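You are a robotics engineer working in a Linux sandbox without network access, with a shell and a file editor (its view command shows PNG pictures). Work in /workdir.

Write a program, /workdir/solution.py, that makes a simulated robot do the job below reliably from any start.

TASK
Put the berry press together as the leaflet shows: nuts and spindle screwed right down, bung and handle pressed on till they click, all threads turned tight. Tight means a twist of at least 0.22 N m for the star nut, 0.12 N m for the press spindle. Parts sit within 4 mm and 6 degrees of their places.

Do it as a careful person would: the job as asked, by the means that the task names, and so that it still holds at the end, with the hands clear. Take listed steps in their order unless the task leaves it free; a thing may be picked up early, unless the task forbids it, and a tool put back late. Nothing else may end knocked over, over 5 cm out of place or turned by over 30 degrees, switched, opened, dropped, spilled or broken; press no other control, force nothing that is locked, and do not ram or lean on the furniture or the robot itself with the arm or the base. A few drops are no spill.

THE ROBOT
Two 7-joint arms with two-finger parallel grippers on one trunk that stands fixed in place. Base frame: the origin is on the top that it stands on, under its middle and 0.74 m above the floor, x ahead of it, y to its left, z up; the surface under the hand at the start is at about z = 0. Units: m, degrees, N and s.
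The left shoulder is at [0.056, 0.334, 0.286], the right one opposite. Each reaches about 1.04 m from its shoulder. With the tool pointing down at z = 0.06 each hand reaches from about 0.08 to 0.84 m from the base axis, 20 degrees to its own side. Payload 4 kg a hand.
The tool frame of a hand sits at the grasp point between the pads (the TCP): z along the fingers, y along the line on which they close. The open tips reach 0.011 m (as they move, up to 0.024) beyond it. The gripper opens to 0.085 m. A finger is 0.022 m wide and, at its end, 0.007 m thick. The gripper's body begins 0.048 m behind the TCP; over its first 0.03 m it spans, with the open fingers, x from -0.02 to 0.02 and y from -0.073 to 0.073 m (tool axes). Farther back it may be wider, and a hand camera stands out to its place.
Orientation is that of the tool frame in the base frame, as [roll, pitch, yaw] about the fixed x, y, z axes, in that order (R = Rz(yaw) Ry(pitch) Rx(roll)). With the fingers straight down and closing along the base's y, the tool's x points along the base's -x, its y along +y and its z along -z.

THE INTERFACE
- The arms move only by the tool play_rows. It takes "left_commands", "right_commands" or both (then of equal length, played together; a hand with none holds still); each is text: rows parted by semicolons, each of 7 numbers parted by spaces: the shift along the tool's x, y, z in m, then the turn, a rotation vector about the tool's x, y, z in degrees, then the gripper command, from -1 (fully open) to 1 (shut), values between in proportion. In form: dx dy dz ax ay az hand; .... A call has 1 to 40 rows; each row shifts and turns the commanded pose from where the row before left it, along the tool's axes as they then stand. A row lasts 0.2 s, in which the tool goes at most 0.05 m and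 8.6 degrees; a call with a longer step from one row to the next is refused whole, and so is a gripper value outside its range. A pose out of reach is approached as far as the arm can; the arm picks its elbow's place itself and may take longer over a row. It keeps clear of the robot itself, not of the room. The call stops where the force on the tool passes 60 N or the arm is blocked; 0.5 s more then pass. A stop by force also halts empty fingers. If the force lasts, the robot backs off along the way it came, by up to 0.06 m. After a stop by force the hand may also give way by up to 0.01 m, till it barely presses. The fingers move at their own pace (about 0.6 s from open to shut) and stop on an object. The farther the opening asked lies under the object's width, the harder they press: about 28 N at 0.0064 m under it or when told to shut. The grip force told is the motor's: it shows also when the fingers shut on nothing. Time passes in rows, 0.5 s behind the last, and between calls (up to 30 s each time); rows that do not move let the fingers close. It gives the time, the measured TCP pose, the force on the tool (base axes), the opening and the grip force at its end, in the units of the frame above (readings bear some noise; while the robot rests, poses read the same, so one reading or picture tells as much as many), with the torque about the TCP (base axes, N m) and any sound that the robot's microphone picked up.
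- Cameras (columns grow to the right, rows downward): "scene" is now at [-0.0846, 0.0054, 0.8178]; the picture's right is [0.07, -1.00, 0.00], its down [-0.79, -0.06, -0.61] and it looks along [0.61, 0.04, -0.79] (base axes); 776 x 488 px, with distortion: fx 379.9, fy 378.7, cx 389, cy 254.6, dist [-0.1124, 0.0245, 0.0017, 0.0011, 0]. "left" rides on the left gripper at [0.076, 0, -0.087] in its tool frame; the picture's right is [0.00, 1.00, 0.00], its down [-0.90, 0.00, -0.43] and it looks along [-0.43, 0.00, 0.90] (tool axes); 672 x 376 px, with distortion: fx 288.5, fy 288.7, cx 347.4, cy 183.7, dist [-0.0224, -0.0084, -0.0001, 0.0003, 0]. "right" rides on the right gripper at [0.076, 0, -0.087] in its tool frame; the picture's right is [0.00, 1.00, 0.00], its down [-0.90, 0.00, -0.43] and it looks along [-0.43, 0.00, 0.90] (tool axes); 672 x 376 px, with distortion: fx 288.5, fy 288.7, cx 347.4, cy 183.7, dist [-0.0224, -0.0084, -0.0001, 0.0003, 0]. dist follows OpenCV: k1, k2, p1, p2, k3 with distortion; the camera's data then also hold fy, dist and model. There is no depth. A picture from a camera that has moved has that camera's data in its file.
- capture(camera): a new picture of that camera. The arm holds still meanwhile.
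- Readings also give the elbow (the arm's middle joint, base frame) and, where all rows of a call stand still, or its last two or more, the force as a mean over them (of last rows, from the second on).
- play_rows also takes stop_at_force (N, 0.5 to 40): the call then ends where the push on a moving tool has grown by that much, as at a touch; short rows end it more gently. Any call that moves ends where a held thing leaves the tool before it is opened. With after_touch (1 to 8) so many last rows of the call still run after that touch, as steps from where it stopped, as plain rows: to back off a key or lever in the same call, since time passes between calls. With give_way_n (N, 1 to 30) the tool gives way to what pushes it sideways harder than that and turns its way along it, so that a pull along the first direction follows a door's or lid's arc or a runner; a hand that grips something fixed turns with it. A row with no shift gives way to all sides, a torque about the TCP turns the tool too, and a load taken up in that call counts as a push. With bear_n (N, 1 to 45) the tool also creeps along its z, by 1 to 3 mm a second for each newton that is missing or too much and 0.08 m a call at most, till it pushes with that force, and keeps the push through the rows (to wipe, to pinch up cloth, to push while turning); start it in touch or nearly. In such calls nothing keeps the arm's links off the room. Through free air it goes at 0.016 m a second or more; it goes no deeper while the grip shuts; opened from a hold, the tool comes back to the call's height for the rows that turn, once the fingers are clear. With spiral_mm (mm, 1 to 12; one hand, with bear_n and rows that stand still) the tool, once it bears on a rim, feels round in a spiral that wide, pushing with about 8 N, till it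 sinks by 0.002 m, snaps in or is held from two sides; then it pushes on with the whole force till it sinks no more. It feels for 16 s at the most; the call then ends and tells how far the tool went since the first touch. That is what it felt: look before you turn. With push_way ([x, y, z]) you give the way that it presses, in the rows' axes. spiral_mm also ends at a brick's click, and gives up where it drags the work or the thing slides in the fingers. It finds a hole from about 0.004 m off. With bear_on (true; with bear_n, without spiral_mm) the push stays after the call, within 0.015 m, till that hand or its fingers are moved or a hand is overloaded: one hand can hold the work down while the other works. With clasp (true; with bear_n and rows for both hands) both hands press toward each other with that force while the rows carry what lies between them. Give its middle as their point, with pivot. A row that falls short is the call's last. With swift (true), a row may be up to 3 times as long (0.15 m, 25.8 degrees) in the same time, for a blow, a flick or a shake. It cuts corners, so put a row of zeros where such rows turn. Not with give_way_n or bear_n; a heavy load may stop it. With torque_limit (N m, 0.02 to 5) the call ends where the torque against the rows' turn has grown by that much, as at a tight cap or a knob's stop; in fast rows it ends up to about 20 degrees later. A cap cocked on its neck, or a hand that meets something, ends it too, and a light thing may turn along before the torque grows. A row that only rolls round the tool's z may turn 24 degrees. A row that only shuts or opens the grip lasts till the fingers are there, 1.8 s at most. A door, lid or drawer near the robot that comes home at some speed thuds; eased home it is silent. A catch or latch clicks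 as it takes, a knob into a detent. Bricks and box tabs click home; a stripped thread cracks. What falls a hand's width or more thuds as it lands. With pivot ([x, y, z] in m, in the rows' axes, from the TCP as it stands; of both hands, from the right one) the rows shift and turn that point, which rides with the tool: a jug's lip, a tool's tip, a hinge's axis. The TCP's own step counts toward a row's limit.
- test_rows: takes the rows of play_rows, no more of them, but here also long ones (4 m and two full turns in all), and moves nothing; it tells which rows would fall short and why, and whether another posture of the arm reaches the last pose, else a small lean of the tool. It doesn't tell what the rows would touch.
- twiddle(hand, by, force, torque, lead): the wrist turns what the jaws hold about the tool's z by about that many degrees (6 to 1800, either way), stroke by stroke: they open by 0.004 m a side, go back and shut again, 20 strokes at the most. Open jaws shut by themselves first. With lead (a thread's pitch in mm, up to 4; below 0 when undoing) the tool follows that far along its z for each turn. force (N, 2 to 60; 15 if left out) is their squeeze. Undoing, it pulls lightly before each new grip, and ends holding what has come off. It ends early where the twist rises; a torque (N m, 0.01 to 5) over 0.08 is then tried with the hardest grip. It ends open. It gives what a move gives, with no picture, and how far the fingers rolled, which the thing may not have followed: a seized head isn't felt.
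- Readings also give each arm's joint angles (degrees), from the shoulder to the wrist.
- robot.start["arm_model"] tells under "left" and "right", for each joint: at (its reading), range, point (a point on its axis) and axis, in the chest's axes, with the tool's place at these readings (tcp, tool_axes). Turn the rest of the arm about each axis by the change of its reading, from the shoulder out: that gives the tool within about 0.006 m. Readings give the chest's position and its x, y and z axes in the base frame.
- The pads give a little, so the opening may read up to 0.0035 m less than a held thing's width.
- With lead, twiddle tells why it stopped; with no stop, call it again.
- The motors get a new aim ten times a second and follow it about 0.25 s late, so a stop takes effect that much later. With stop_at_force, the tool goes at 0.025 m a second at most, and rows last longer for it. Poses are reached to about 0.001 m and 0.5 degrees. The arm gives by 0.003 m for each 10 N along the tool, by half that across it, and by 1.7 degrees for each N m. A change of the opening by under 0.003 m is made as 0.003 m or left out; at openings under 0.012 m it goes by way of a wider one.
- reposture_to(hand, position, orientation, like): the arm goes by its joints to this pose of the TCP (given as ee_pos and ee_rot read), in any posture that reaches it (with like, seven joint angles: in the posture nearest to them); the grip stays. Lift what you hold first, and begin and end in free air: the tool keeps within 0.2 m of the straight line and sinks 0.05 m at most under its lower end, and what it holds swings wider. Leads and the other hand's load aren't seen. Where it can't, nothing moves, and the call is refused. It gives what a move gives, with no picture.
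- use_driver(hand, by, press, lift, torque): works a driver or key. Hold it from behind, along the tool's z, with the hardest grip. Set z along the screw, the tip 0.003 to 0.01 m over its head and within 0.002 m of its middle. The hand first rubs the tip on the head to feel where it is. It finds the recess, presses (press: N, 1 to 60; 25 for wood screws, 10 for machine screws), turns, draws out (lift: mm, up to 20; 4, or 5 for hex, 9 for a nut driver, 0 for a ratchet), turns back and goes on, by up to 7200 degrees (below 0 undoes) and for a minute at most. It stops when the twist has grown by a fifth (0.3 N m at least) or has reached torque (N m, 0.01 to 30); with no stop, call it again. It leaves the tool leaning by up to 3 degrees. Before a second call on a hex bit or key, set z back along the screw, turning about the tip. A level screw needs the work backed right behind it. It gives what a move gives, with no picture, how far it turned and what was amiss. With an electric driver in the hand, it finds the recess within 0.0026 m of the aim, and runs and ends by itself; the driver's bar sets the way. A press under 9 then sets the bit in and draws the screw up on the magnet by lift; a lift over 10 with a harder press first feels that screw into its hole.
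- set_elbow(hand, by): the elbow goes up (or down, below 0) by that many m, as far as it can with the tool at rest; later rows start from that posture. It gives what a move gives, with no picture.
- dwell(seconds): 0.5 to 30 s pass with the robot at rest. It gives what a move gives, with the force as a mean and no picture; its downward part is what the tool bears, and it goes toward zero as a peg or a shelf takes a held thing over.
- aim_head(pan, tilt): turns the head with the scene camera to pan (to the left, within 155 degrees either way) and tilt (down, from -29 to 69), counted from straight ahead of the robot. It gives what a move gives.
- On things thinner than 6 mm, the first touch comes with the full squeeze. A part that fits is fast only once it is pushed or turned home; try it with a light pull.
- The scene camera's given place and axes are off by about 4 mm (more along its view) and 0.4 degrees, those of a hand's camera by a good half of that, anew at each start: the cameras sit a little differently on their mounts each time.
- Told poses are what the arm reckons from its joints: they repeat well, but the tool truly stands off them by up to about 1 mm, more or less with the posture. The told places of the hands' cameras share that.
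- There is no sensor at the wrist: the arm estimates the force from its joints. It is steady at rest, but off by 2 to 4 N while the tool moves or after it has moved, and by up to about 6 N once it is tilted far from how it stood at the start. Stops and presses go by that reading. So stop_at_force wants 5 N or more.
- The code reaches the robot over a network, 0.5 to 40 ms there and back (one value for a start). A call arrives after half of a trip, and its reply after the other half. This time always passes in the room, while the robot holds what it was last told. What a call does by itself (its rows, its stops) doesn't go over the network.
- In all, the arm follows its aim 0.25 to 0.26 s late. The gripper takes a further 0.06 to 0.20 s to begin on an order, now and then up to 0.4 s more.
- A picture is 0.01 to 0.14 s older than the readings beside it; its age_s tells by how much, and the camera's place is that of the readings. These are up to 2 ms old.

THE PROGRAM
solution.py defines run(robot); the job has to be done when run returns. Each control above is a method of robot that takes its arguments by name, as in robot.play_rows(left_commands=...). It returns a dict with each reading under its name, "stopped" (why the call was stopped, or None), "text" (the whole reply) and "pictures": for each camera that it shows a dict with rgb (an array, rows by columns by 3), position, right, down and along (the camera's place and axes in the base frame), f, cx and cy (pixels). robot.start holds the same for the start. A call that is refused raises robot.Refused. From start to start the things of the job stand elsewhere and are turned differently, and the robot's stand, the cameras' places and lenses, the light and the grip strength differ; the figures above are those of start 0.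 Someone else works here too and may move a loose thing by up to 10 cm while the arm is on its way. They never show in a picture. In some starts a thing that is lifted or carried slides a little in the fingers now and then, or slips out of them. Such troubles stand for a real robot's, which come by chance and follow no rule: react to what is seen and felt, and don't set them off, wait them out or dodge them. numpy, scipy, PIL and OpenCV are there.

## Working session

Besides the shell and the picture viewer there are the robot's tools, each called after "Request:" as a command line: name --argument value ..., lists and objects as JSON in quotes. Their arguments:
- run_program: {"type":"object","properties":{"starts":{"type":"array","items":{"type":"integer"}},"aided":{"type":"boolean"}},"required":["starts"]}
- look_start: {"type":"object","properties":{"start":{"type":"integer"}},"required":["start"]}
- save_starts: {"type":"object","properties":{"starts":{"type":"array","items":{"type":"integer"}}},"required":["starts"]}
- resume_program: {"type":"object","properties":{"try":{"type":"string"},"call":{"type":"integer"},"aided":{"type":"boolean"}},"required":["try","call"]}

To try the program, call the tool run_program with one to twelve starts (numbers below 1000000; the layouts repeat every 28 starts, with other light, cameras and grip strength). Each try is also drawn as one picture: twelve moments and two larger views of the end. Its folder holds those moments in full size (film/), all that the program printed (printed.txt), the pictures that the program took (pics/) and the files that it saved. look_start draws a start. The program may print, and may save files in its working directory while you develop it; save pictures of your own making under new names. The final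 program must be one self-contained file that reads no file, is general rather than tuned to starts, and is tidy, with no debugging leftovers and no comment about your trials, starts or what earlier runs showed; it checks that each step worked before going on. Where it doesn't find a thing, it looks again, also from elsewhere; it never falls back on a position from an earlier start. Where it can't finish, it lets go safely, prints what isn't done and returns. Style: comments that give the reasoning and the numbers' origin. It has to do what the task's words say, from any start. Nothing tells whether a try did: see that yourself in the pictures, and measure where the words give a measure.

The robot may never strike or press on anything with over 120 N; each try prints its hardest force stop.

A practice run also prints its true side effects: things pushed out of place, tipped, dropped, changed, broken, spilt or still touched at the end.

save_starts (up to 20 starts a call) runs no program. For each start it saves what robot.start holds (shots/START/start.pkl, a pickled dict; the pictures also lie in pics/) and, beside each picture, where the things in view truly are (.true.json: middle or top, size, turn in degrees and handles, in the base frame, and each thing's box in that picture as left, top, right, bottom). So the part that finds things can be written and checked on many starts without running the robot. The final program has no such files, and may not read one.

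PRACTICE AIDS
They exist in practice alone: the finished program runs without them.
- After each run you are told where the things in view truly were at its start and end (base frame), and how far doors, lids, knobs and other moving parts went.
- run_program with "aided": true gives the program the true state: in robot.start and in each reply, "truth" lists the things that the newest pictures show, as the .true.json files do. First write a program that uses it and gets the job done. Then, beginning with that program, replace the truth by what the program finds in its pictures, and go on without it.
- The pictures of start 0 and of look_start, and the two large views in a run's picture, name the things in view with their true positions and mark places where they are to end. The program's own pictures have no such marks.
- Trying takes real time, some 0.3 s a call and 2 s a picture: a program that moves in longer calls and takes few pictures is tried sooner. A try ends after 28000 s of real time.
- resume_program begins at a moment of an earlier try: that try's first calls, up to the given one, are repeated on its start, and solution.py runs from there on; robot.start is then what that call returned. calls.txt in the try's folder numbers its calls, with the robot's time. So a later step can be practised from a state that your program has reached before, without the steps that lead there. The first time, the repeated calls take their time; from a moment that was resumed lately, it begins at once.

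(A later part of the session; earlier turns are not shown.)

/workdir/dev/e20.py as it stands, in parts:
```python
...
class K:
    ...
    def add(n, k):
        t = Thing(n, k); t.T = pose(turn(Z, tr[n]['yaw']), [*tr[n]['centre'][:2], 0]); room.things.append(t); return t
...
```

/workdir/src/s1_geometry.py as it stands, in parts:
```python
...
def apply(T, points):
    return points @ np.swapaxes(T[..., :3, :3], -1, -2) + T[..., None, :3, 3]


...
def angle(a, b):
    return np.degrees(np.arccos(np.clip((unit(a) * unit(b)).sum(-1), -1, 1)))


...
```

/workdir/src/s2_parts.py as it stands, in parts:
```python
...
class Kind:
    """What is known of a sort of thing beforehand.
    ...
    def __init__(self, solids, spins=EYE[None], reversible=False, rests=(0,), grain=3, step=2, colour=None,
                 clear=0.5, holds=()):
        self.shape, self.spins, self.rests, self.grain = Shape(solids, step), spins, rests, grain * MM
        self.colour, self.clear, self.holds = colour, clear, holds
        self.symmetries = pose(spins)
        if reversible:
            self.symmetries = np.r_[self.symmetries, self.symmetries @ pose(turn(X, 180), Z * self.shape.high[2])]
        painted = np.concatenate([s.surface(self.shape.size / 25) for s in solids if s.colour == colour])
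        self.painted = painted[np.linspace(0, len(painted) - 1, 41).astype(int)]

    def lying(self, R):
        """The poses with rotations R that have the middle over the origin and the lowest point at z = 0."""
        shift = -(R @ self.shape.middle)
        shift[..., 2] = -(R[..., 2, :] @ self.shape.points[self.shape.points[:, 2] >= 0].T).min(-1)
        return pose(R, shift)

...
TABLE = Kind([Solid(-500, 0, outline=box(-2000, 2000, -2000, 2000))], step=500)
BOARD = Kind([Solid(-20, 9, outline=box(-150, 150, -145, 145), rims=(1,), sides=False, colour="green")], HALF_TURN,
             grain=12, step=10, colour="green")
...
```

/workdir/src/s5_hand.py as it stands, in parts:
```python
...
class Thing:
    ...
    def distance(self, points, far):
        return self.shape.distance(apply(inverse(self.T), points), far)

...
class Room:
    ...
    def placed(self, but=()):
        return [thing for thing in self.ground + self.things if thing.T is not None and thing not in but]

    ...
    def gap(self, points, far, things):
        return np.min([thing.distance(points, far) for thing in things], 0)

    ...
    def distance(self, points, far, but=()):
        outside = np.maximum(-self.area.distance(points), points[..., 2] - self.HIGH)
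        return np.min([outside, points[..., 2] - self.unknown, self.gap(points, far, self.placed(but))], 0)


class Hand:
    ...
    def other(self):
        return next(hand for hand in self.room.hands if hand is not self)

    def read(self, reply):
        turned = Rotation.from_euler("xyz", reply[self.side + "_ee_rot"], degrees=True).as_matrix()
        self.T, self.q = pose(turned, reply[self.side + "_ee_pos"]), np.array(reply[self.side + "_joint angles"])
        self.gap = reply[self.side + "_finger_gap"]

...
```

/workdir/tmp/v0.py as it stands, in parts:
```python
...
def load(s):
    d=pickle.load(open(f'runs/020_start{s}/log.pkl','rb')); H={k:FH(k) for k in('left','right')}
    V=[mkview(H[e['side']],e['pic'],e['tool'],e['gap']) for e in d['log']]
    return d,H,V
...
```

```bash
cd /workdir; cat src/s5_hand.py
```

```text
# ---------------------------------------------------------------------------------------------------
# The room as far as it is known, and a hand that moves in it.

class Trouble(Exception):
    """A step has failed, but may be tried again."""


class Lost(Trouble):
    """The part has left the fingers."""


class Thing:
    def __init__(self, name, kind, T=None):
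        self.name, self.kind, self.shape = name, kind, kind.shape
        self.T = T  # its pose while it is known to lie somewhere
        self.views = []  # the pictures that show it there

    def distance(self, points, far):
        return self.shape.distance(apply(inverse(self.T), points), far)

    def middle(self):
        return apply(self.T, self.shape.middle)[0]


class Room:
    """The known things. Off the work area other furniture may stand, so the arms stay high there."""

    FAR = 0.03  # clearances are not told apart beyond this
    HIGH = 0.52  # taller than kitchen utensils on a neighbouring table
    LEVEL = -0.001  # the table's height as the cameras see it

    def __init__(self):
        self.ground, self.things, self.hands = [Thing("table", TABLE, pose(p=Z * self.LEVEL))], [], []
        self.unknown = 0.27  # the height up to which things may stand that aren't found yet: the leaflet's at first
        self.area = Solid(-1e3, 1e3, outline=box(0, 950, -550, 550))

    def placed(self, but=()):
        return [thing for thing in self.ground + self.things if thing.T is not None and thing not in but]

    def in_sight(self, *but):
        """What may hide a thing from a camera, as (shape, pose)."""
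        return [(thing.shape, thing.T) for thing in self.placed([*but, *self.ground])]

    def gap(self, points, far, things):
        return np.min([thing.distance(points, far) for thing in things], 0)

    def bears(self, thing, T):
        """Whether a thing could lie at T: on something, and not in anything."""
        points = apply(T, thing.shape.points)
        if thing.kind is BOARD:
            return all((other.distance(points, 0.01) > -0.004).all() for other in self.placed([thing]) if other.kind is BOARD)
        inside = self.gap(points, 0.01, self.placed([thing])) < 0.0005
        return abs(self.gap(points, 0.01, self.placed([thing])).min()) < 0.0045 and (
            inside[points[:, 2] > points[:, 2].min() + 0.005].mean() < 0.2)

    def mark_area(self):
        """The work area: round the things and the shoulders, with 0.17 m to spare for a hand."""
        points = [apply(thing.T, thing.shape.points[::10]) for thing in self.placed(self.ground[:1])]
        points += [np.r_[hand.arm.shoulder + 0.1 * ring(8), [hand.home(0)[0][:3, 3]]] for hand in self.hands]
        points = np.concatenate(points)
        points = cv2.convexHull(points[:, :2].astype(np.float32)) + 0.17 * ring(8)[:, :2]
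        hull = cv2.convexHull(points.reshape(-1, 2).astype(np.float32))
        self.area = Solid(-1e3, 1e3, outline=cv2.approxPolyDP(hull, 0.01, True)[:, 0] / MM)

    def distance(self, points, far, but=()):
        outside = np.maximum(-self.area.distance(points), points[..., 2] - self.HIGH)
        return np.min([outside, points[..., 2] - self.unknown, self.gap(points, far, self.placed(but))], 0)


class Hand:
    def __init__(self, robot, room, side):
        self.robot, self.room, self.side, self.arm = robot, room, side, Arm(robot.start, side)
        self.mount = MOUNT  # refined by calibrate()
        self.load = self.grip = self.hold = None  # the part in the fingers, how it was taken, its pose in the tool frame
        self.snapped = False  # whether a snap has been heard since this was last cleared
        self.opening = OPEN  # as commanded
        self.read(robot.start)
        self.aim = self.T  # the commanded pose, from which rows count
        room.hands.append(self)

    @property
    def other(self):
        return next(hand for hand in self.room.hands if hand is not self)

    def read(self, reply):
        turned = Rotation.from_euler("xyz", reply[self.side + "_ee_rot"], degrees=True).as_matrix()
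        self.T, self.q = pose(turned, reply[self.side + "_ee_pos"]), np.array(reply[self.side + "_joint angles"])
        self.gap = reply[self.side + "_finger_gap"]

    def call(self, control, **arguments):
        reply = getattr(self.robot, control)(**arguments)
        for hand in self.room.hands:
            hand.read(reply)
        self.snapped |= any(line.startswith("heard") and ("snap" in line or "click" in line)
                            for line in reply["text"].splitlines())
        return reply

    # Clearance

    def distance(self, points, far):
        """Distance of points from this hand, its arm and what it holds."""
        local = apply(inverse(self.T), points)
        found = [shape.distance(local, far) for shape in hand_at(self.gap)]
        if self.load:
            found.append(self.load.shape.distance(apply(inverse(self.hold), local), far))
        spine = self.arm.spine(self.q[None])[0]
        squares = (points ** 2).sum(-1)[..., None] - 2 * points @ spine.T + (spine ** 2).sum(1)
        return np.min(found + [np.sqrt(squares.min(-1).clip(0)) - Arm.RADIUS], 0)

    def clearance(self, T, q, gap, carried=None, but=(), alone=False):
        """The room left at tool poses T with postures q. `carried` are points held in the tool frame.

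        The gripper's body and the arm are known less well than the fingers and get 4 and 15 mm more.
        """
        fingers, body = hand_at(gap)
        near = fingers.points if carried is None else np.r_[fingers.points, carried]
        result = np.full(len(T), Room.FAR)
        for points, spare in ((apply(T, near), 0), (apply(T, body.points), 0.004),
                              (self.arm.spine(q), Arm.RADIUS + 0.015)):
            found = self.room.distance(points, Room.FAR + spare, but)
            if not alone:
                found = np.minimum(found, self.other.distance(points, Room.FAR + spare + 0.01) - 0.01)
            result = np.minimum(result, found.min(1) - spare)
        return result

    def carried(self):
        return apply(self.hold, self.load.shape.points) if self.load else None

    def along(self, q, T):
        """The postures at poses T, passed in turn from posture q; None if a joint runs out on the way."""
        postures = self.arm.follow(q, T)
        smooth = np.abs(np.diff(np.r_[q[None], postures], axis=0)).max() < 70
        return postures if smooth and np.isfinite(self.arm.strain(postures)).all() else None

    def ranked(self, T, extra=0.0, start=None):
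        """Poses that the arm can take, the easiest first: (cost, index, posture)."""
        q, cost = self.arm.postures(T)
        way = np.abs(q - (self.q if start is None else start))
        cost = cost + 0.2 * way.max(-1) + 0.05 * way.sum(-1) + np.reshape(extra, (-1, 1))
        best = cost.argmin(1)
        cost = cost.min(1)
        return [(cost[i], i, q[i, best[i]]) for i in np.argsort(cost) if np.isfinite(cost[i])]

    # Moves

    def play(self, rows, **options):
        """Plays rows of shifts and turns with the present grip, and stops at the first call that is cut short."""
        grip = 1 - 2 * self.opening / OPEN
        for first in range(0, len(rows), 40):
            text = "; ".join(" ".join(f"{v:.5f}" for v in (*row, grip)) for row in rows[first:first + 40])
            reply = self.call("play_rows", **{self.side + "_commands": text}, **options)
            if reply["stopped"] or "bear_n" in options:
                self.aim = self.T
                break
        self.check_load()
        return reply

    def check_load(self):
        if self.load and self.gap < 0.002:  # the thinnest thing held, the plate's rim, is 6 mm
            part, self.load = self.load, None
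            raise Lost(f"the {part.name} has left the fingers")

    def glide(self, goal, step=0.03, **options):
        """Goes to a pose in a straight line."""
        change = inverse(self.aim) @ goal
        degrees = math.degrees(Rotation.from_matrix(change[:3, :3]).magnitude())
        count = max(1, math.ceil(norm(change[:3, 3]) / step), math.ceil(degrees / 6))
        path = between(self.aim, goal, np.linspace(0, 1, count + 1))
        steps = inverse(path[:-1]) @ path[1:]
        self.aim = goal
        return self.play(np.c_[steps[:, :3, 3], Rotation.from_matrix(steps[:, :3, :3]).as_rotvec(degrees=True)],
                         **options)

    def set_gap(self, gap):
        self.opening = min(gap, OPEN)
        self.play(np.zeros((1, 6)))

    def leg(self, a, b):
        """The least clearance between two postures, less what is wanted there; None if the arm won't go that way."""
        count = max(4, math.ceil(np.abs(b - a).max() / 4))
        q = a + np.linspace(0, 1, count + 1)[:, None] * (b - a)
        T = self.arm.forward(q)[1]
        p = T[:, :3, 3]
        # reposture_to keeps within 0.2 m of the straight line and 0.05 m under its lower end.
        if norm(p - np.linspace(p[0], p[-1], len(p))).max() > 0.18 or p[:, 2].min() < p[[0, -1], 2].min() - 0.04:
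            return None
        room = self.clearance(T, q, self.gap, self.carried())
        wanted = np.minimum(room[0] + 0.1 * norm(p - p[0]), room[-1] + 0.1 * norm(p - p[-1])) - 0.003
        return (room - np.minimum(wanted, 0.02)).min()

    def route(self, goal, q):
        """Stops (pose, posture) that lead to the goal: straight there, or raised at either end, or by way of home."""
        def raised(T, posture):
            inward = unit((self.arm.shoulder - T[:3, 3]) * (1, 1, 0))
            poses = shifted(T, [Z * up + inward * back for up, back in ((0.07, 0), (0.17, 0), (0.12, 0.1), (0.25, 0.15))])
            postures = self.arm.follow(posture, poses)
            usable = np.isfinite(self.arm.strain(postures)) & (
                self.clearance(poses, postures, self.gap, self.carried()) > 0.01)
            return [[]] + [[stop] for stop, ok in zip(zip(poses, postures), usable) if ok]

        def length(stops):
            return np.abs(np.diff([self.q] + [s[1] for s in stops], axis=0)).max(1).sum() + 15 * len(stops)

        halfway = self.home((self.q[6] + q[6]) / 2)
        routes = [a + b + c + [(goal, q)] for a in raised(self.T, self.q) for b in ([], [halfway]) for c in raised(goal, q)]
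        leg = functools.lru_cache(None)(lambda a, b: self.leg(np.array(a), np.array(b)))
        for stops in sorted(routes, key=length):
            postures = [tuple(self.q)] + [tuple(s[1]) for s in stops]
            if all((leg(a, b) or -1) > 0 for a, b in zip(postures, postures[1:])):
                return stops
        return None

    def travel(self, goal, q):
        """Goes to a pose by the joints, round whatever is in the way."""
        stops = self.route(goal, q)
        if stops is None:
            raise Trouble(f"the {self.side} arm finds no free way")
        for T, posture in stops:
            angles = Rotation.from_matrix(T[:3, :3]).as_euler("xyz", degrees=True)
            try:
                reply = self.call("reposture_to", hand=self.side, position=T[:3, 3].tolist(),
                                  orientation=angles.tolist(), like=posture.tolist())
            except self.robot.Refused as refusal:
                raise Trouble(f"the {self.side} arm refuses to move: {refusal}") from None
            self.aim = self.T if reply["stopped"] else T
            self.check_load()
            if reply["stopped"]:
                raise Trouble(f"the {self.side} arm was stopped: {reply['stopped']}")

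    def home(self, wrist):
        """A high pose on the arm's own side, out of the other's way, with the last joint at `wrist`."""
        T = pose(DOWN, self.arm.shoulder * (0, 1.1, 0) + (0.42, 0, 0.40))
        q = self.arm.solve(T[None], np.array([10]), np.array([1]))
        q[0, 6] = wrist
        return self.arm.forward(q)[1][0], q[0]

    def park(self):
        T, q = self.home(np.clip(self.q[6], -100, 100))
        if norm(T[:3, 3] - self.T[:3, 3]) > 0.02:
            self.travel(T, q)

    def shapes(self):
        return [(shape, self.T) for shape in hand_at(self.gap)]

    # Pictures

    def picture(self):
        self.call("dwell", seconds=0.5)  # the arm still creeps for a moment after a move
        self.check_load()
        self.aim = self.T  # moves that count from the pose of the picture share its error, which so drops out
        return View(self.robot.capture(camera=self.side)["pictures"][self.side], self)

    def look(self, target, distance, earlier=()):
        """A picture of a point from about that far, from a side that the earlier pictures lack."""
        heading, slant, scale = np.array(list(itertools.product(range(0, 360, 20), (15, 30, 45), (1, 1.3, 1.7)))).T
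        # The point is put 8 degrees over the picture's middle, clear of the fingers.
        sight = np.einsum("nij,j->ni", turn(Z, heading) @ turn(Y, -slant), -Z)
        R = turn(Z, heading) @ turn(Y, 25.5 - 8 - slant) @ DOWN
        T = pose(R, target - sight * (distance * scale)[:, None] - R @ MOUNT[:3, 3])
        cost = 150 * (scale - 1) + np.abs(slant - 25)
        for view in earlier:
            cost = cost + 4 * np.maximum(0, 40 - angle(sight, target - view.T[:3, 3]))
        for _, i, q in self.ranked(T, cost):
            if self.clearance(T[i][None], q[None], self.gap)[0] > 0.02 and self.route(T[i], q):
                self.travel(T[i], q)
                return self.picture()
        raise Trouble(f"the {self.side} camera can't be brought over {np.round(target, 2)}")
```

```bash
cd /workdir; cat src/s6_find.py; cat tmp/v0.py tmp/v6.py tmp/all6.sh tmp/mock.py tmp/tab2.py
```

```text
# ---------------------------------------------------------------------------------------------------
# Finding things.

def spots_for(room, thing, centre, radius, spacing=None):
    """Free places round a point where the thing could lie, at the height of what it would lie on."""
    spacing = spacing or thing.kind.grain
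    offsets = np.mgrid[-radius:radius:spacing, -radius:radius:spacing, 0:1].reshape(3, -1).T
    spots = offsets[norm(offsets) < radius] + (centre[0], centre[1], Room.LEVEL)
    spots = spots[room.area.distance(spots) < 0]
    if thing.kind.shape.size > 0.25:  # the base, the boards and the leaflet stand on the table
        return spots
    others = room.placed([thing])
    for height in (0.009, 0.017, 0.022):  # a board, the base's plate, the tub's floor
        probes = spots * (1, 1, 0) + Z * (Room.LEVEL + height - 0.002)
        spots[room.gap(probes, 0.001, others) < 0, 2] = Room.LEVEL + height
    return spots[room.gap(spots + Z * 0.003, 0.001, others) > 0]


def painted_spots(kind, views, spots):
    """Those of the spots near which some of the thing's paint shows in most of the pictures."""
    if not kind.colour:
        return spots
    paint, seen = 0, 1e-3
    for view in views:
        width = int(0.6 * kind.shape.size * view.K[0, 0] / norm(view.T[:3, 3] - spots.mean(0))) | 1
        uv = view.project(spots + Z * min(kind.shape.high[2] / 2, 0.015))
        free = sample(view.free, uv)
        paint, seen = paint + (sample(cv2.blur(view.paint(kind.colour), (width, width)), uv) > 0.12) * free, seen + free
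    return spots[paint / seen > 0.6]


def fit_lying(room, thing, T, views, tilt):
    """(support, pose) of a thing that lies near T, and within about `tilt` degrees of how it does there."""
    others, grain = room.in_sight(thing), thing.kind.grain
    reach = max(round(grain * view.K[0, 0] / norm(view.T[:3, 3] - T[:3, 3])) for view in views)
    spread = spread_of((2 * grain / MM, 2 * grain / MM, 0.4 + tilt / 2), (tilt, tilt, 15))
    T = refine(thing.shape, T, views, spread, others, (reach + 2, reach + 1, 3, 2))
    return support(thing, T, views, others) * room.bears(thing, T), T


def search(room, thing, views, centre, radius):
    """(support, pose) of the best place for a thing within `radius` of a point."""
    kind = thing.kind
    spots = painted_spots(kind, views, spots_for(room, thing, centre, radius))
    rough = candidates(kind, views, spots, kind.attitudes, 6)
    fits = [(0.0, None)] + [fit_lying(room, thing, T, views, 0.1) for T in rough]
    for T in rough[:2] if kind.holds else []:
        # A part may lean, as on a board's edge. That has to fit clearly better to be believed.
        leans = np.concatenate([turn(axis, (0, 7, 14, 21)) for axis in ring(12)]) @ T[:3, :3]
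        near = np.mgrid[-3:4, -3:4, 0:2].reshape(3, -1).T * (kind.grain, kind.grain, BOARD.shape.high[2])
        near += apply(T, kind.shape.middle)[0] * (1, 1, 0) + Room.LEVEL * Z
        for leaning in candidates(kind, views, near, kind.lying(leans), 2):
            score, leaning = fit_lying(room, thing, leaning, views, 5)
            fits.append((score - 0.12, leaning))
    search.fits = sorted(fits, key=lambda fit: -fit[0])
    return max(fits, key=lambda fit: fit[0])


def fit_held(hand, view):
    """The pose in the tool frame of the part in the fingers, which may have slid between the pads."""
    part, T = hand.load, hand.T @ hand.hold
    frame = T @ hand.grip.contact
    slides = np.mgrid[-14:15:2, 0:1, -14:15:2].reshape(3, -1).T * MM @ frame[:3, :3].T
    turns = frame @ pose(turn(Y, range(-32, 33, 4))) @ inverse(frame) @ T
    fits = []
    for handicap, start in zip((0, 0.15, 0.15), [T] + candidates(part.kind, [view], slides, turns, 2)):
        # The pads fix the part along the line on which they close, and hold its axis in their plane.
        fitted = refine(part.shape, start, [view], spread_of((1.5, 0.4, 1.5), (2, 3, 0.3)), reaches=(8, 5, 3, 2),
                        frame=start @ hand.grip.contact)
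        fits.append((support(part, fitted, [view]) - handicap, fitted))
    fit_held.fits = fits
    return inverse(hand.T) @ max(fits, key=lambda fit: fit[0])[1]
import sys,pickle,time,glob; sys.path.insert(0,'tmp')
exec(''.join(open(f).read() for f in sorted(glob.glob('src/s[1-9]*.py'))))
from tab2 import truth
np.set_printoptions(linewidth=200,suppress=True,precision=2)
class FH:
    def __init__(s,side): s.side=side; s.mount=MOUNT
    def shapes(s): return [(x,s.T) for x in hand_at(s.gap)]
def mkview(h,pic,T,gap):
    h.T=T; h.gap=gap; return View(pic,h)
def load(s):
    d=pickle.load(open(f'runs/020_start{s}/log.pkl','rb')); H={k:FH(k) for k in('left','right')}
    V=[mkview(H[e['side']],e['pic'],e['tool'],e['gap']) for e in d['log']]
    return d,H,V
def startviews(s):
    st=pickle.load(open(f'shots/{s}/start.pkl','rb')); V=[View(st['pictures']['scene'])]
    for k in('left','right'):
        T=pose(Rotation.from_euler('xyz',st[k+'_ee_rot'],degrees=True).as_matrix(),st[k+'_ee_pos'])
        V.append(mkview(FH(k),st['pictures'][k],T,st[k+'_finger_gap']))
    return V
def draw(view,items,scale=2,crop=None,others=()):
    size=np.array(view.rgb.shape[1::-1])*scale; o=np.zeros(2)
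    if crop is not None:
        c,r=crop; o=view.project(c[None])[0]-r; size=np.array([2*r,2*r])*scale
    im=cv2.warpAffine(view.rgb[...,::-1].copy(),np.c_[np.eye(2)*scale,-o*scale],tuple(int(round(x)) for x in size),flags=cv2.INTER_CUBIC)
    for k,(shape,T) in enumerate(items):
        P,D=view.edges(shape,T,others)
        for u,v in (view.project(apply(T,P))-o)*scale: cv2.circle(im,(int(round(u)),int(round(v))),1,[(0,255,0),(255,255,0),(255,0,255),(0,255,255)][k%4],-1)
    return im
def sheet(ims,cols,out='tmp/a.png'):
    H=max(i.shape[0] for i in ims); W=max(i.shape[1] for i in ims)
    ims=[cv2.copyMakeBorder(i,0,H-i.shape[0],0,W-i.shape[1],0) for i in ims]
    while len(ims)%cols: ims.append(np.zeros_like(ims[0]))
    cv2.imwrite(out,np.vstack([np.hstack(ims[i:i+cols]) for i in range(0,len(ims),cols)]))
def yaw(T): return math.degrees(math.atan2(T[1,0],T[0,0]))
exec(open('tmp/v0.py').read())
PARTS=[('press basket',BASKET),('drain plate',PLATE),('wooden ram',RAM),('press yoke',YOKE),('spacer sleeve',SLEEVE),('spacer sleeve',SLEEVE),('star nut',NUT),('star nut',NUT),('press handle',HANDLE),('x tall',TALL_HOLDER),('x low',LOW_HOLDER),('press spindle',SPINDLE),('outlet bung',BUNG)]
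for s in map(int,sys.argv[1:]):
    d,H,V=load(s); TR=[t for t in truth(s) if 'centre' in t]; TR=d['truth']+[t for e in d['log'] for t in e['truth'] if 'centre' in t]
    for k,h in H.items(): h.mount=fit_mount([v for v in V if v.hand is h])
    room=Room(); S=[View(d['scene']),View(d['end']['pictures']['scene'])]
    def go(n,kind,views,c,r):
        th=Thing(n,kind); t0=time.time(); search(room,th,views,c,r); F=search.fits; out=[]
        for k,(sc,T) in enumerate([f for f in F if f[0]>0]):
            if len(out)>2 or any(apart(kind,T,f[1])<.005 for f in F[:k]): continue
            m=apply(T,kind.shape.middle)[0]; c=[t for t in TR if n in t['name'] and 'tilt' in t]
            if c:
                t=min(c,key=lambda t:norm(m-t['centre'])); out.append(f"{sc:.2f}/{norm((m-t['centre'])[:2])*1e3:.0f},{(m-t['centre'])[2]*1e3:.0f}/{angle(T[:3,2],Z)-t['tilt']:.0f}")
            else: out.append(f'{sc:.2f}')
        th.T=F[0][1]; (room.ground if kind is BOARD else room.things).append(th); print(s,f'{n:16s} {time.time()-t0:.1f}s',*out); return th
    for n,kind in (('leaflet',LEAFLET),('base',BASE),('board',BOARD),('board',BOARD)):
        go(n,kind,S[1:]+V[::3],(.5,0,0),.6)
    B=sorted([t for t in room.ground if t.kind is BOARD],key=lambda t:t.T[1,3])
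    for i,(n,kind) in enumerate(PARTS):
        b,views=(B[0],V[6:9]) if i<3 else (B[1],V[:3])
        go(n,kind,views,b.T[:3,3],.3)
    pickle.dump(dict(things=[(t.name,t.T) for t in room.things],mount={k:h.mount for k,h in H.items()}),open(f'tmp/found{s}.pkl','wb'))
    it=[(t.shape,t.T) for t in room.placed()[1:]]
    sheet([draw(v,it,1.4) for v in V[:3]+V[6:9]],2,f'tmp/f{s}.png')
export OMP_NUM_THREADS=1 OPENBLAS_NUM_THREADS=1; python tmp/v6.py 1 2 6 > tmp/o1.txt & python tmp/v6.py 21 24 26 > tmp/o2.txt; wait; cat tmp/o1.txt tmp/o2.txt | sort -k2,3 -s | awk '{k=($2~/^(leaflet|base|board)/)?2:3; printf "%s%s: %s %s | ", ($k!=p?"\n"$k" ":""), $1, $(k+2), $(k+3); p=$k}'
import sys,pickle,copy; sys.path.insert(0,'tmp')
from tab2 import truth
import numpy as np
from scipy.spatial.transform import Rotation
class Mock:
    class Refused(Exception): pass
    def __init__(s,n):
        s.start=pickle.load(open(f'shots/{n}/start.pkl','rb')); s.start['truth']=truth(n); s.st={k:v for k,v in s.start.items() if k not in('pictures','truth')}; s.st['stopped']=None; s.t=0
    def reposture_to(s,hand,position,orientation,like):
        s.t+=np.abs(np.array(like)-s.st[hand+'_joint angles']).max()/18+1
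        s.st.update({hand+'_ee_pos':position,hand+'_ee_rot':orientation,hand+'_joint angles':like}); return s.st
    def dwell(s,seconds): return s.st
    def capture(s,camera): return {'pictures':{camera:None}}
import json,glob,pickle
import numpy as np
def truth(s):
    th={}
    for c in ['scene','left','right']:
        d=json.load(open(f'shots/{s}/pics/000_{c}.true.json'))
        for t in d['things']:
            if 'centre' in t: th[(t['name'],tuple(t['centre']))]=t
    return list(th.values())
if __name__=='__main__':
  rel={}
  for s in range(28):
    T=truth(s)
    for bn,names in (('press fittings board',['press yoke','spacer sleeve','star nut','press spindle','press handle','outlet bung']),('press parts board',['drain plate','press basket','wooden ram'])):
        b=[t for t in T if t['name']==bn]
        if not b: continue
        b=b[0]; a=np.radians(b['yaw']); R=np.array([[np.cos(a),np.sin(a)],[-np.sin(a),np.cos(a)]])
        rel.setdefault(bn,[]).append((*b['centre'][:2],b['yaw']))
        for t in T:
            if t['name'] in names:
                p=R@(np.array(t['centre'][:2])-b['centre'][:2])
                rel.setdefault(t['name'],[]).append((round(p[0]*1000),round(p[1]*1000),int((t['yaw']-b['yaw']+180)%360-180)))
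  for k,v in rel.items(): print(k,' '.join(str(x).replace(' ','') for x in v))
```

```bash
cd /workdir; python - <<'EOF'
import re
p='src/s2_parts.py'; s=open(p).read()
s=s.replace("""        self.painted = painted[np.linspace(0, len(painted) - 1, 41).astype(int)]
""","""        self.painted = painted[np.linspace(0, len(painted) - 1, 41).astype(int)].clip(min=(-1, -1, 0))
""")
s=s.replace("""self.shape.points[self.shape.points[:, 2] >= 0].T).min(-1)""","""self.shape.points.clip(min=(-1, -1, 0)).T).min(-1)""")
s=s.replace("""BOARD = Kind([""","""# A board is drawn on into the table, so that a thing sunk in it is plainly inside.
BOARD = Kind([""")
open(p,'w').write(s)
p='src/s6_find.py'; s=open(p).read()
s=s.replace("""    if thing.kind.shape.size > 0.25:  # the base, the boards and the leaflet stand on the table
        return spots
    others = room.placed([thing])
    for height in (0.009, 0.017, 0.022):  # a board, the base's plate, the tub's floor
""","""    others = room.placed([thing])
    # A part may lie on a board, the base's plate or the tub's floor; the big things stand on the table.
    for height in (0.009, 0.017, 0.022) if thing.shape.size < 0.25 else ():
""")
open(p,'w').write(s)
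p='src/s5_hand.py'; s=open(p).read()
s=s.replace("""        points = apply(T, thing.shape.points)
        if thing.kind is BOARD:
            return all((other.distance(points, 0.01) > -0.004).all() for other in self.placed([thing]) if other.kind is BOARD)
        inside = self.gap(points, 0.01, self.placed([thing])) < 0.0005
        return abs(self.gap(points, 0.01, self.placed([thing])).min()) < 0.0045 and (
            inside[points[:, 2] > points[:, 2].min() + 0.005].mean() < 0.2)
""","""        points = apply(T, thing.shape.points)
        if thing.kind is BOARD:
            return all(other.distance(points, 0.01).min() > -0.006 for other in self.placed([thing, self.ground[0]])
                       if other.kind is BOARD)
        gaps = self.gap(points, 0.01, self.placed([thing]))
        return abs(gaps.min()) < 0.0045 and (gaps[points[:, 2] > points[:, 2].min() + 0.005] < 0.0005).mean() < 0.2
""")
open(p,'w').write(s)
EOF
time bash tmp/all6.sh
```

```text
base 6: 0.76/1,-2/0 0.54/3,-2/0 | 26: 0.92/2,-1/0 0.59/2,-1/0 | 24: 0.99/0,-2/0 0.68/2,-2/0 | 2: 1.02/1,-1/0 0.68/3,-2/0 | 21: 0.93/0,-2/0 0.66/39,-1/0 | 1: 0.97/1,-1/0 0.70/3,-1/0 | 
board 26: 0.89/3,-11/0 0.64/11,-11/0 | 2: 0.71/1,-12/0 0.65/7,-11/0 | 24: 0.90/1,-12/0 0.65/7,-12/0 | 1: 0.84/1,-12/0 0.81/7,-12/0 | 6: 0.53/1,-12/0 0.52/7,-12/0 | 21: 1.07/2,-27/0 0.83/9,-27/0 | 26: 0.93/1,-27/0 0.89/3,-11/0 | 1: 0.87/1,-27/0 0.84/8,-26/0 | 21: 1.10/1,-12/0 1.07/2,-27/0 | 24: 0.95/1,-27/0 0.90/1,-12/0 | 2: 1.07/0,-27/0 0.75/6,-27/0 | 6: 0.90/2,-27/0 0.69/9,-27/0 | 
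plate 1: 1.06/0,-1/0 0.95/0,-0/0 | 2: 1.04/1,-2/0 0.46/3,2/153 | 6: 1.08/1,-2/0 0.49/5,2/153 | 21: 1.08/1,-1/0 0.45/2,2/153 | 24: 1.05/1,-1/0 0.94/1,-1/0 | 26: 0.95/3,-1/0 0.47/4,2/153 | 
leaflet 2: 0.83/4,-1/0 0.80/2,-1/0 | 26: 0.95/3,-1/0 0.75/14,-2/0 | 21: 1.02/2,-2/0 0.61/12,-1/0 | 24: 1.12/3,-1/0 0.62/38,-2/0 | 6: 0.68/16,-1/0 0.54/1,-1/0 | 1: 1.07/4,-1/0 0.60/11,-1/0 | 
bung 1: 1.11/1,-1/1 0.62/16,-1/1 | 2: 0.90/0,-1/1 0.51/2,-1/1 | 6: 0.90/1,-1/1 0.62/16,-1/1 | 21: 0.86/1,-1/1 0.49/124,12/1 | 24: 1.12/11,-3/-15 1.00/3,-1/-1 | 26: 1.20/1,-1/-2 0.76/5,-1/-2 | 
basket 1: 1.11/0,-2/0 0.98/0,-2/0 | 2: 0.98/1,-2/0 0.42/11,-2/0 | 6: 1.02/1,-2/0 0.43/2,5/6 | 21: 0.87/1,-1/-0 0.41/8,0/-10 | 24: 1.04/1,-2/0 0.42/5,4/6 | 26: 0.94/2,-2/0 0.41/10,-2/0 | 
handle 1: 1.07/1,-2/0 0.88/2,-1/180 | 2: 0.94/1,1/1 0.65/1,4/142 | 6: 1.09/1,-1/-0 0.82/0,-1/-8 | 21: 1.01/1,-1/0 0.83/1,-1/180 | 24: 0.99/2,-1/0 0.85/2,-1/180 | 26: 0.94/1,-1/-0 0.91/1,-2/2 | 
spindle 1: 0.95/1,-1/-0 0.63/5,-1/-0 | 2: 0.80/3,-1/-0 0.78/4,-1/-0 | 6: 1.02/2,0/7 0.98/3,-1/0 | 21: 1.03/1,-1/3 0.76/2,1/12 | 24: 0.94/2,-1/0 0.56/7,-1/0 | 26: 0.94/2,-1/-0 0.89/187,-10/-0 | 
yoke 1: 1.10/1,-2/0 0.39/0,-1/180 | 2: 1.05/0,-0/0 0.68/2,-2/180 | 6: 1.03/1,-2/0 0.53/1,-2/180 | 21: 1.09/1,-2/0 0.61/2,-1/180 | 24: 0.80/1,-2/0 0.50/8,-1/180 | 26: 1.14/0,-1/0 0.66/3,-1/0 | 
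sleeve 1: 1.24/1,-1/0 1.09/1,-1/0 | 1: 1.15/1,-2/0 0.44/105,-44/90 | 2: 1.04/0,-1/0 0.70/0,-1/0 | 2: 0.70/0,-1/0 0.37/133,-58/90 | 6: 0.94/1,-1/0 0.85/1,-1/0 | 6: 0.85/1,-1/0 0.35/286,-66/90 | 21: 1.04/1,-1/0 0.99/0,-1/0 | 21: 0.99/0,-1/0 0.49/104,-45/90 | 24: 0.92/1,-1/0 0.86/2,-1/0 | 24: 0.86/2,-1/0 0.39/115,-45/90 | 26: 1.10/1,-1/0 1.06/1,-1/0 | 26: 1.06/1,-1/0 0.44/103,-44/90 | 
nut 1: 1.11/1,-2/0 1.10/1,-2/0 | 1: 1.10/1,-2/0 0.55/5,-1/180 | 2: 1.12/1,-1/0 0.95/1,-1/0 | 2: 0.95/1,-1/0  | 6: 1.01/0,-2/0 0.98/0,-2/0 | 6: 0.98/0,-2/0 0.55/2,-1/180 | 21: 1.09/1,-1/0 0.51/3,-1/180 | 21:   | 24: 1.03/1,-4/2 0.63/4,-1/180 | 24:   | 26: 1.18/0,-1/0 1.13/1,-1/0 | 26: 1.13/1,-1/0  | 
ram 1: 1.02/0,-1/0 0.68/3,-1/0 | 2: 1.00/1,-1/0 0.24/17,-20/110 | 6: 1.12/1,-1/0 0.93/0,-2/2 | 21: 0.95/2,1/-1 0.49/8,0/-14 | 24: 1.09/1,-1/0 0.31/9,-2/0 | 26: 1.00/1,-2/0 0.43/6,-1/0 | 
low 1: 1.25 0.29 | 2: 1.03 0.53 | 6: 1.19 0.29 | 21: 1.16 0.36 | 24: 0.97 0.27 | 26: 1.26 0.28 | 
tall 1: 1.27 0.28 | 2: 1.17 0.26 | 6: 0.95 0.24 | 21: 1.11 0.32 | 24: 1.05 0.28 | 26: 1.22 0.28 | 
real	2m55.210s
user	5m34.865s
sys	0m4.525s
```

```bash
cd /workdir; cat > tmp/v9.py <<'EOF'
exec(open('tmp/v0.py').read())
KIND=dict(leaflet=LEAFLET,base=BASE)
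for s in (21,24):
    d,H,V=load(s); TR=d['truth']+[t for e in d['log'] for t in e['truth'] if 'centre' in t]
    seen=set()
    for t in TR:
        if ('nut' in t['name'] or 'bung' in t['name']) and 'tilt' in t and tuple(t['centre']) not in seen: seen.add(tuple(t['centre'])); print(s,t['name'],t['centre'],t['tilt'])
    F=pickle.load(open(f'tmp/found{s}.pkl','rb'))
    for n,T in F['things']:
        if T is not None: print('   ',n,T[:3,3]*1000,angle(T[:3,2],Z).round())
EOF
python tmp/v9.py
```

```text
21 star nut [0.649, 0.256, 0.016] 90
21 star nut [0.603, 0.343, 0.02] 0
21 outlet bung [0.577, 0.443, 0.018] 93
    leaflet [168.81 -27.82  -1.08] 0.0
    base [408.63  78.88  -1.05] 0.0
    press basket [ 632.88 -291.67    7.27] 10.0
    drain plate [ 482.47 -286.32    7.63] 0.0
    wooden ram [ 338.95 -253.41    9.5 ] 13.0
    press yoke [480.37 359.45   7.19] 0.0
    spacer sleeve [379.45 360.43   7.67] 0.0
    spacer sleeve [371.8  290.79   7.85] 0.0
    star nut [602.19 342.98   7.57] 0.0
    press handle [476.02 508.12   7.6 ] 0.0
    x tall [388.42 440.31   7.33] 0.0
    x low [587.78 418.21   7.99] 0.0
    press spindle [332.58 452.12  13.67] 82.0
    outlet bung [559.48 447.11  18.23] 94.0
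24 star nut [0.808, 0.109, 0.014] 52
24 star nut [0.776, 0.218, 0.02] 0
24 outlet bung [0.916, 0.25, 0.018] 95
    leaflet [361.3  353.76  -0.95] 0.0
    base [574.81  74.47  -1.02] 0.0
    press basket [ 305.78 -222.5     7.5 ] 0.0
    drain plate [ 398.61 -130.89    7.71] 0.0
    wooden ram [250.34 -74.72   8.53] 0.0
    press yoke [727.43 256.02   7.39] 0.0
    spacer sleeve [600.53 269.82   7.8 ] 0.0
    spacer sleeve [650.13 319.74   7.55] 0.0
    star nut [776.7  218.73   4.61] 2.0
    press handle [832.03 361.06   7.55] 0.0
    x tall [706.26 376.81   7.6 ] 0.0
    x low [848.09 234.9    7.75] 0.0
    press spindle [707.05 411.15  13.73] 82.0
    outlet bung [944.9  247.76  12.14] 80.0
```

View /workdir/tmp/f24.png

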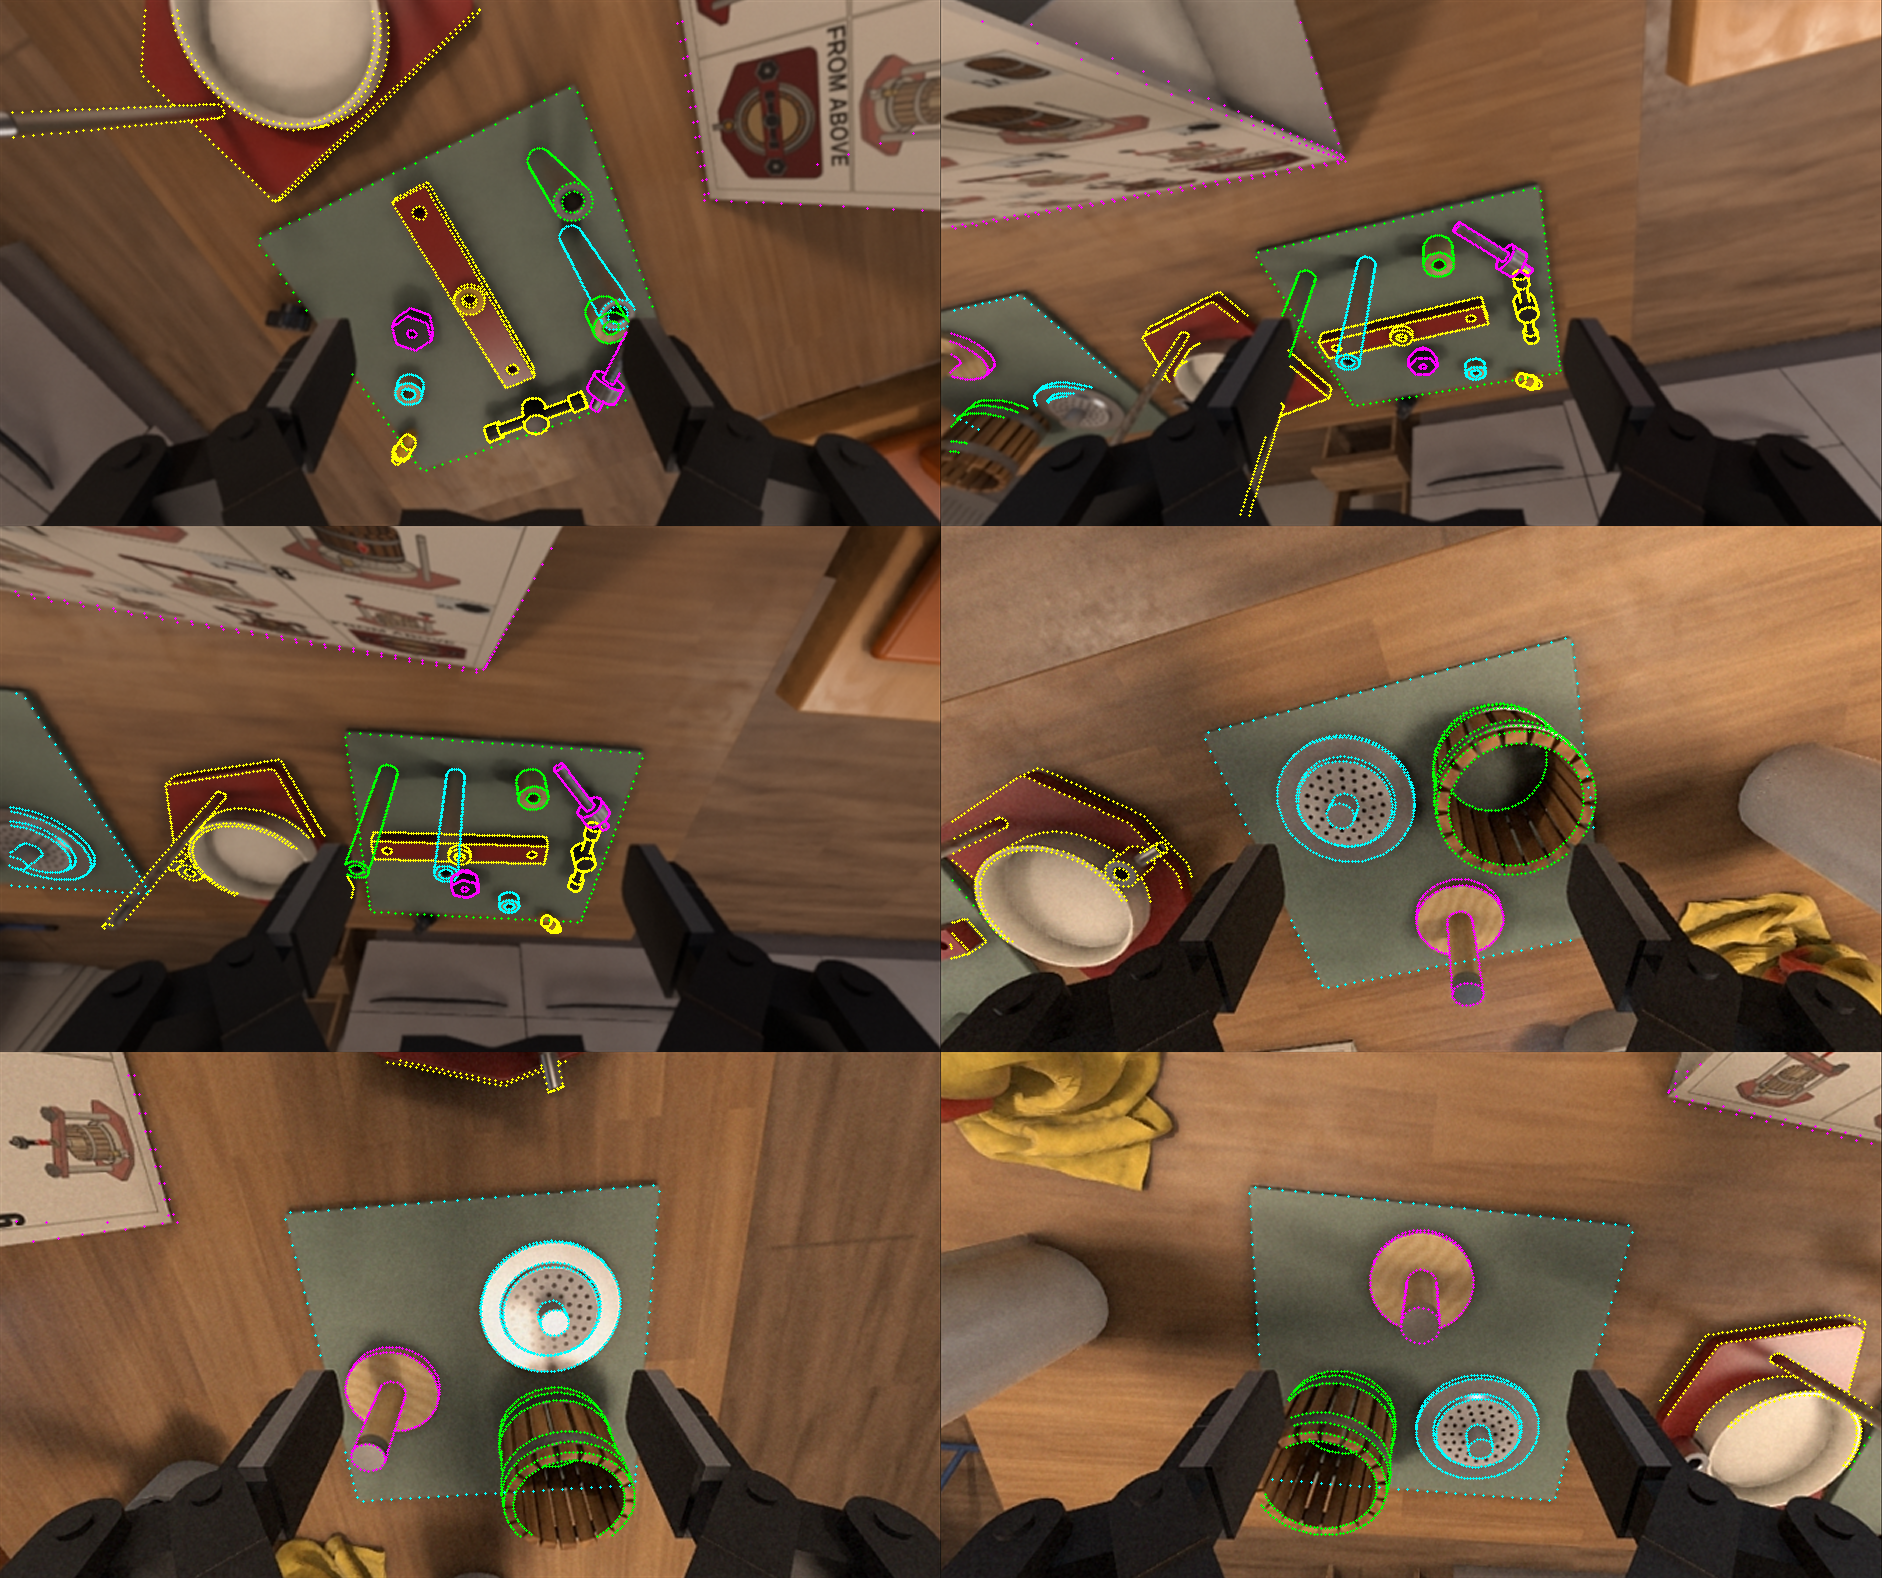

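```bash
cd /workdir; python - <<'EOF'
p='src/s6_find.py'; s=open(p).read()
s=s.replace("""    return spots[room.gap(spots + Z * 0.003, 0.001, others) > 0]
""","""    for other in others:  # only a holder has room for a part in its bore
        spots = spots[other.distance(spots + Z * 0.003, 0.01) > (0.008 if other.kind.holds else 0)]
    return spots
""")
open(p,'w').write(s)
EOF
export OMP_NUM_THREADS=1 OPENBLAS_NUM_THREADS=1; (python tmp/v6.py 21 | grep -E "nut|bung" &  python tmp/v6.py 24 | grep -E "nut|bung"; wait); ls -la dev; grep -n "def run" -A45 solution.py
```

```text
21 star nut         2.5s 1.09/1,-1/0 0.51/3,-1/180 0.49/2,2/52
21 star nut         1.8s 0.62/1,-1/-0 0.48/1,-1/-2 0.40/3,-3/-38
21 outlet bung      1.2s 0.86/1,-1/1 0.50/14,-1/1 0.39/1,-1/1
24 star nut         4.3s 1.03/1,-4/2 0.63/4,-1/180 0.56/2,4/90
24 star nut         3.6s 0.30/193,4/90 0.28/183,23/38 0.23/154,-1/180
24 outlet bung      1.3s 1.12/11,-3/-15 1.00/3,-1/-1 0.97/12,-1/-1
total 88
drwxr-xr-x 2 agent agent 4096 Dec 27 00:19 .
drwxr-xr-x 9 agent agent 4096 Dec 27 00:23 ..
-rw-r--r-- 1 agent agent 1708 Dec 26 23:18 cam.py
-rw-r--r-- 1 agent agent  775 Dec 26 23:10 e1.py
-rw-r--r-- 1 agent agent  935 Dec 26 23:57 e10.py
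-rw-r--r-- 1 agent agent  838 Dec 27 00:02 e11.py
-rw-r--r-- 1 agent agent  838 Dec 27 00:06 e12.py
-rw-r--r-- 1 agent agent  989 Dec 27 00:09 e13.py
-rw-r--r-- 1 agent agent 1973 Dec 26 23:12 e2.py
-rw-r--r-- 1 agent agent 1865 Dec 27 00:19 e20.py
-rw-r--r-- 1 agent agent 1161 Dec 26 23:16 e3.py
-rw-r--r-- 1 agent agent 2018 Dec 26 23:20 e4.py
-rw-r--r-- 1 agent agent  980 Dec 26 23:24 e5.py
-rw-r--r-- 1 agent agent 1078 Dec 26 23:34 e6.py
-rw-r--r-- 1 agent agent  695 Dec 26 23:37 e7.py
-rw-r--r-- 1 agent agent  840 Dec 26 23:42 e8.py
-rw-r--r-- 1 agent agent 1345 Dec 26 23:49 e9.py
-rw-r--r-- 1 agent agent 6264 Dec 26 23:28 g0.py
-rw-r--r-- 1 agent agent 2926 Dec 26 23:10 lib0.py
-rw-r--r-- 1 agent agent 3818 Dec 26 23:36 lib1.py
-rw-r--r-- 1 agent agent 3997 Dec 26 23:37 lib2.py
558:def run(robot):
559-    room = Room(); H = {s: Hand(robot, room, s) for s in ('left', 'right')}
560-    tr = {t['name']: t for t in robot.start['truth']}; log = []; truths = [robot.start['truth']]
561-    def add(n, k):
562-        t = Thing(n, k); t.T = pose(turn(Z, tr[n]['yaw']), [*tr[n]['centre'][:2], 0]); room.things.append(t); return t
563-    add('berry press leaflet', LEAF); pb = add('press parts board', BOARD)
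564-    if 'press fittings board' not in tr: tr['press fittings board'] = dict(yaw=45, centre=[.75, .28])
565-    fb = add('press fittings board', BOARD); base = np.r_[tr['berry press base']['centre'][:2], .02]
566-    room.floor = .18; room.mark_area()
567-    cap = robot.capture
568-    class R2:
569-        def __getattr__(s, n): return getattr(robot, n)
570-        def capture(s, camera):
571-            r = cap(camera=camera); truths.append(r.get('truth')); return r
572-    for h in H.values(): h.robot = R2()
573-    def keep(tag, v): log.append(dict(tag=tag, pic=v.pic, tool=v.tool, gap=v.gap, side=v.side, truth=truths[-1]))
574-    H['right'].park()
575-    for side, b in (('left', fb), ('right', pb)):
576-        h = H[side]
577-        for tag, c, d in (('board', b.T[:3, 3], .38), ('base', base, .3)):
578-            V = []
579-            for k in range(3):
580-                V.append(h.look(c, d, V)); keep(tag, V[-1]); print(side, tag, h.q, V[-1].T[:3, 3].round(2))
581-        h.park()
582-    pickle.dump(dict(log=log, scene=robot.start['pictures']['scene'], truth=truths[0], end=cap(camera='scene')), open('log.pkl', 'wb'))
```

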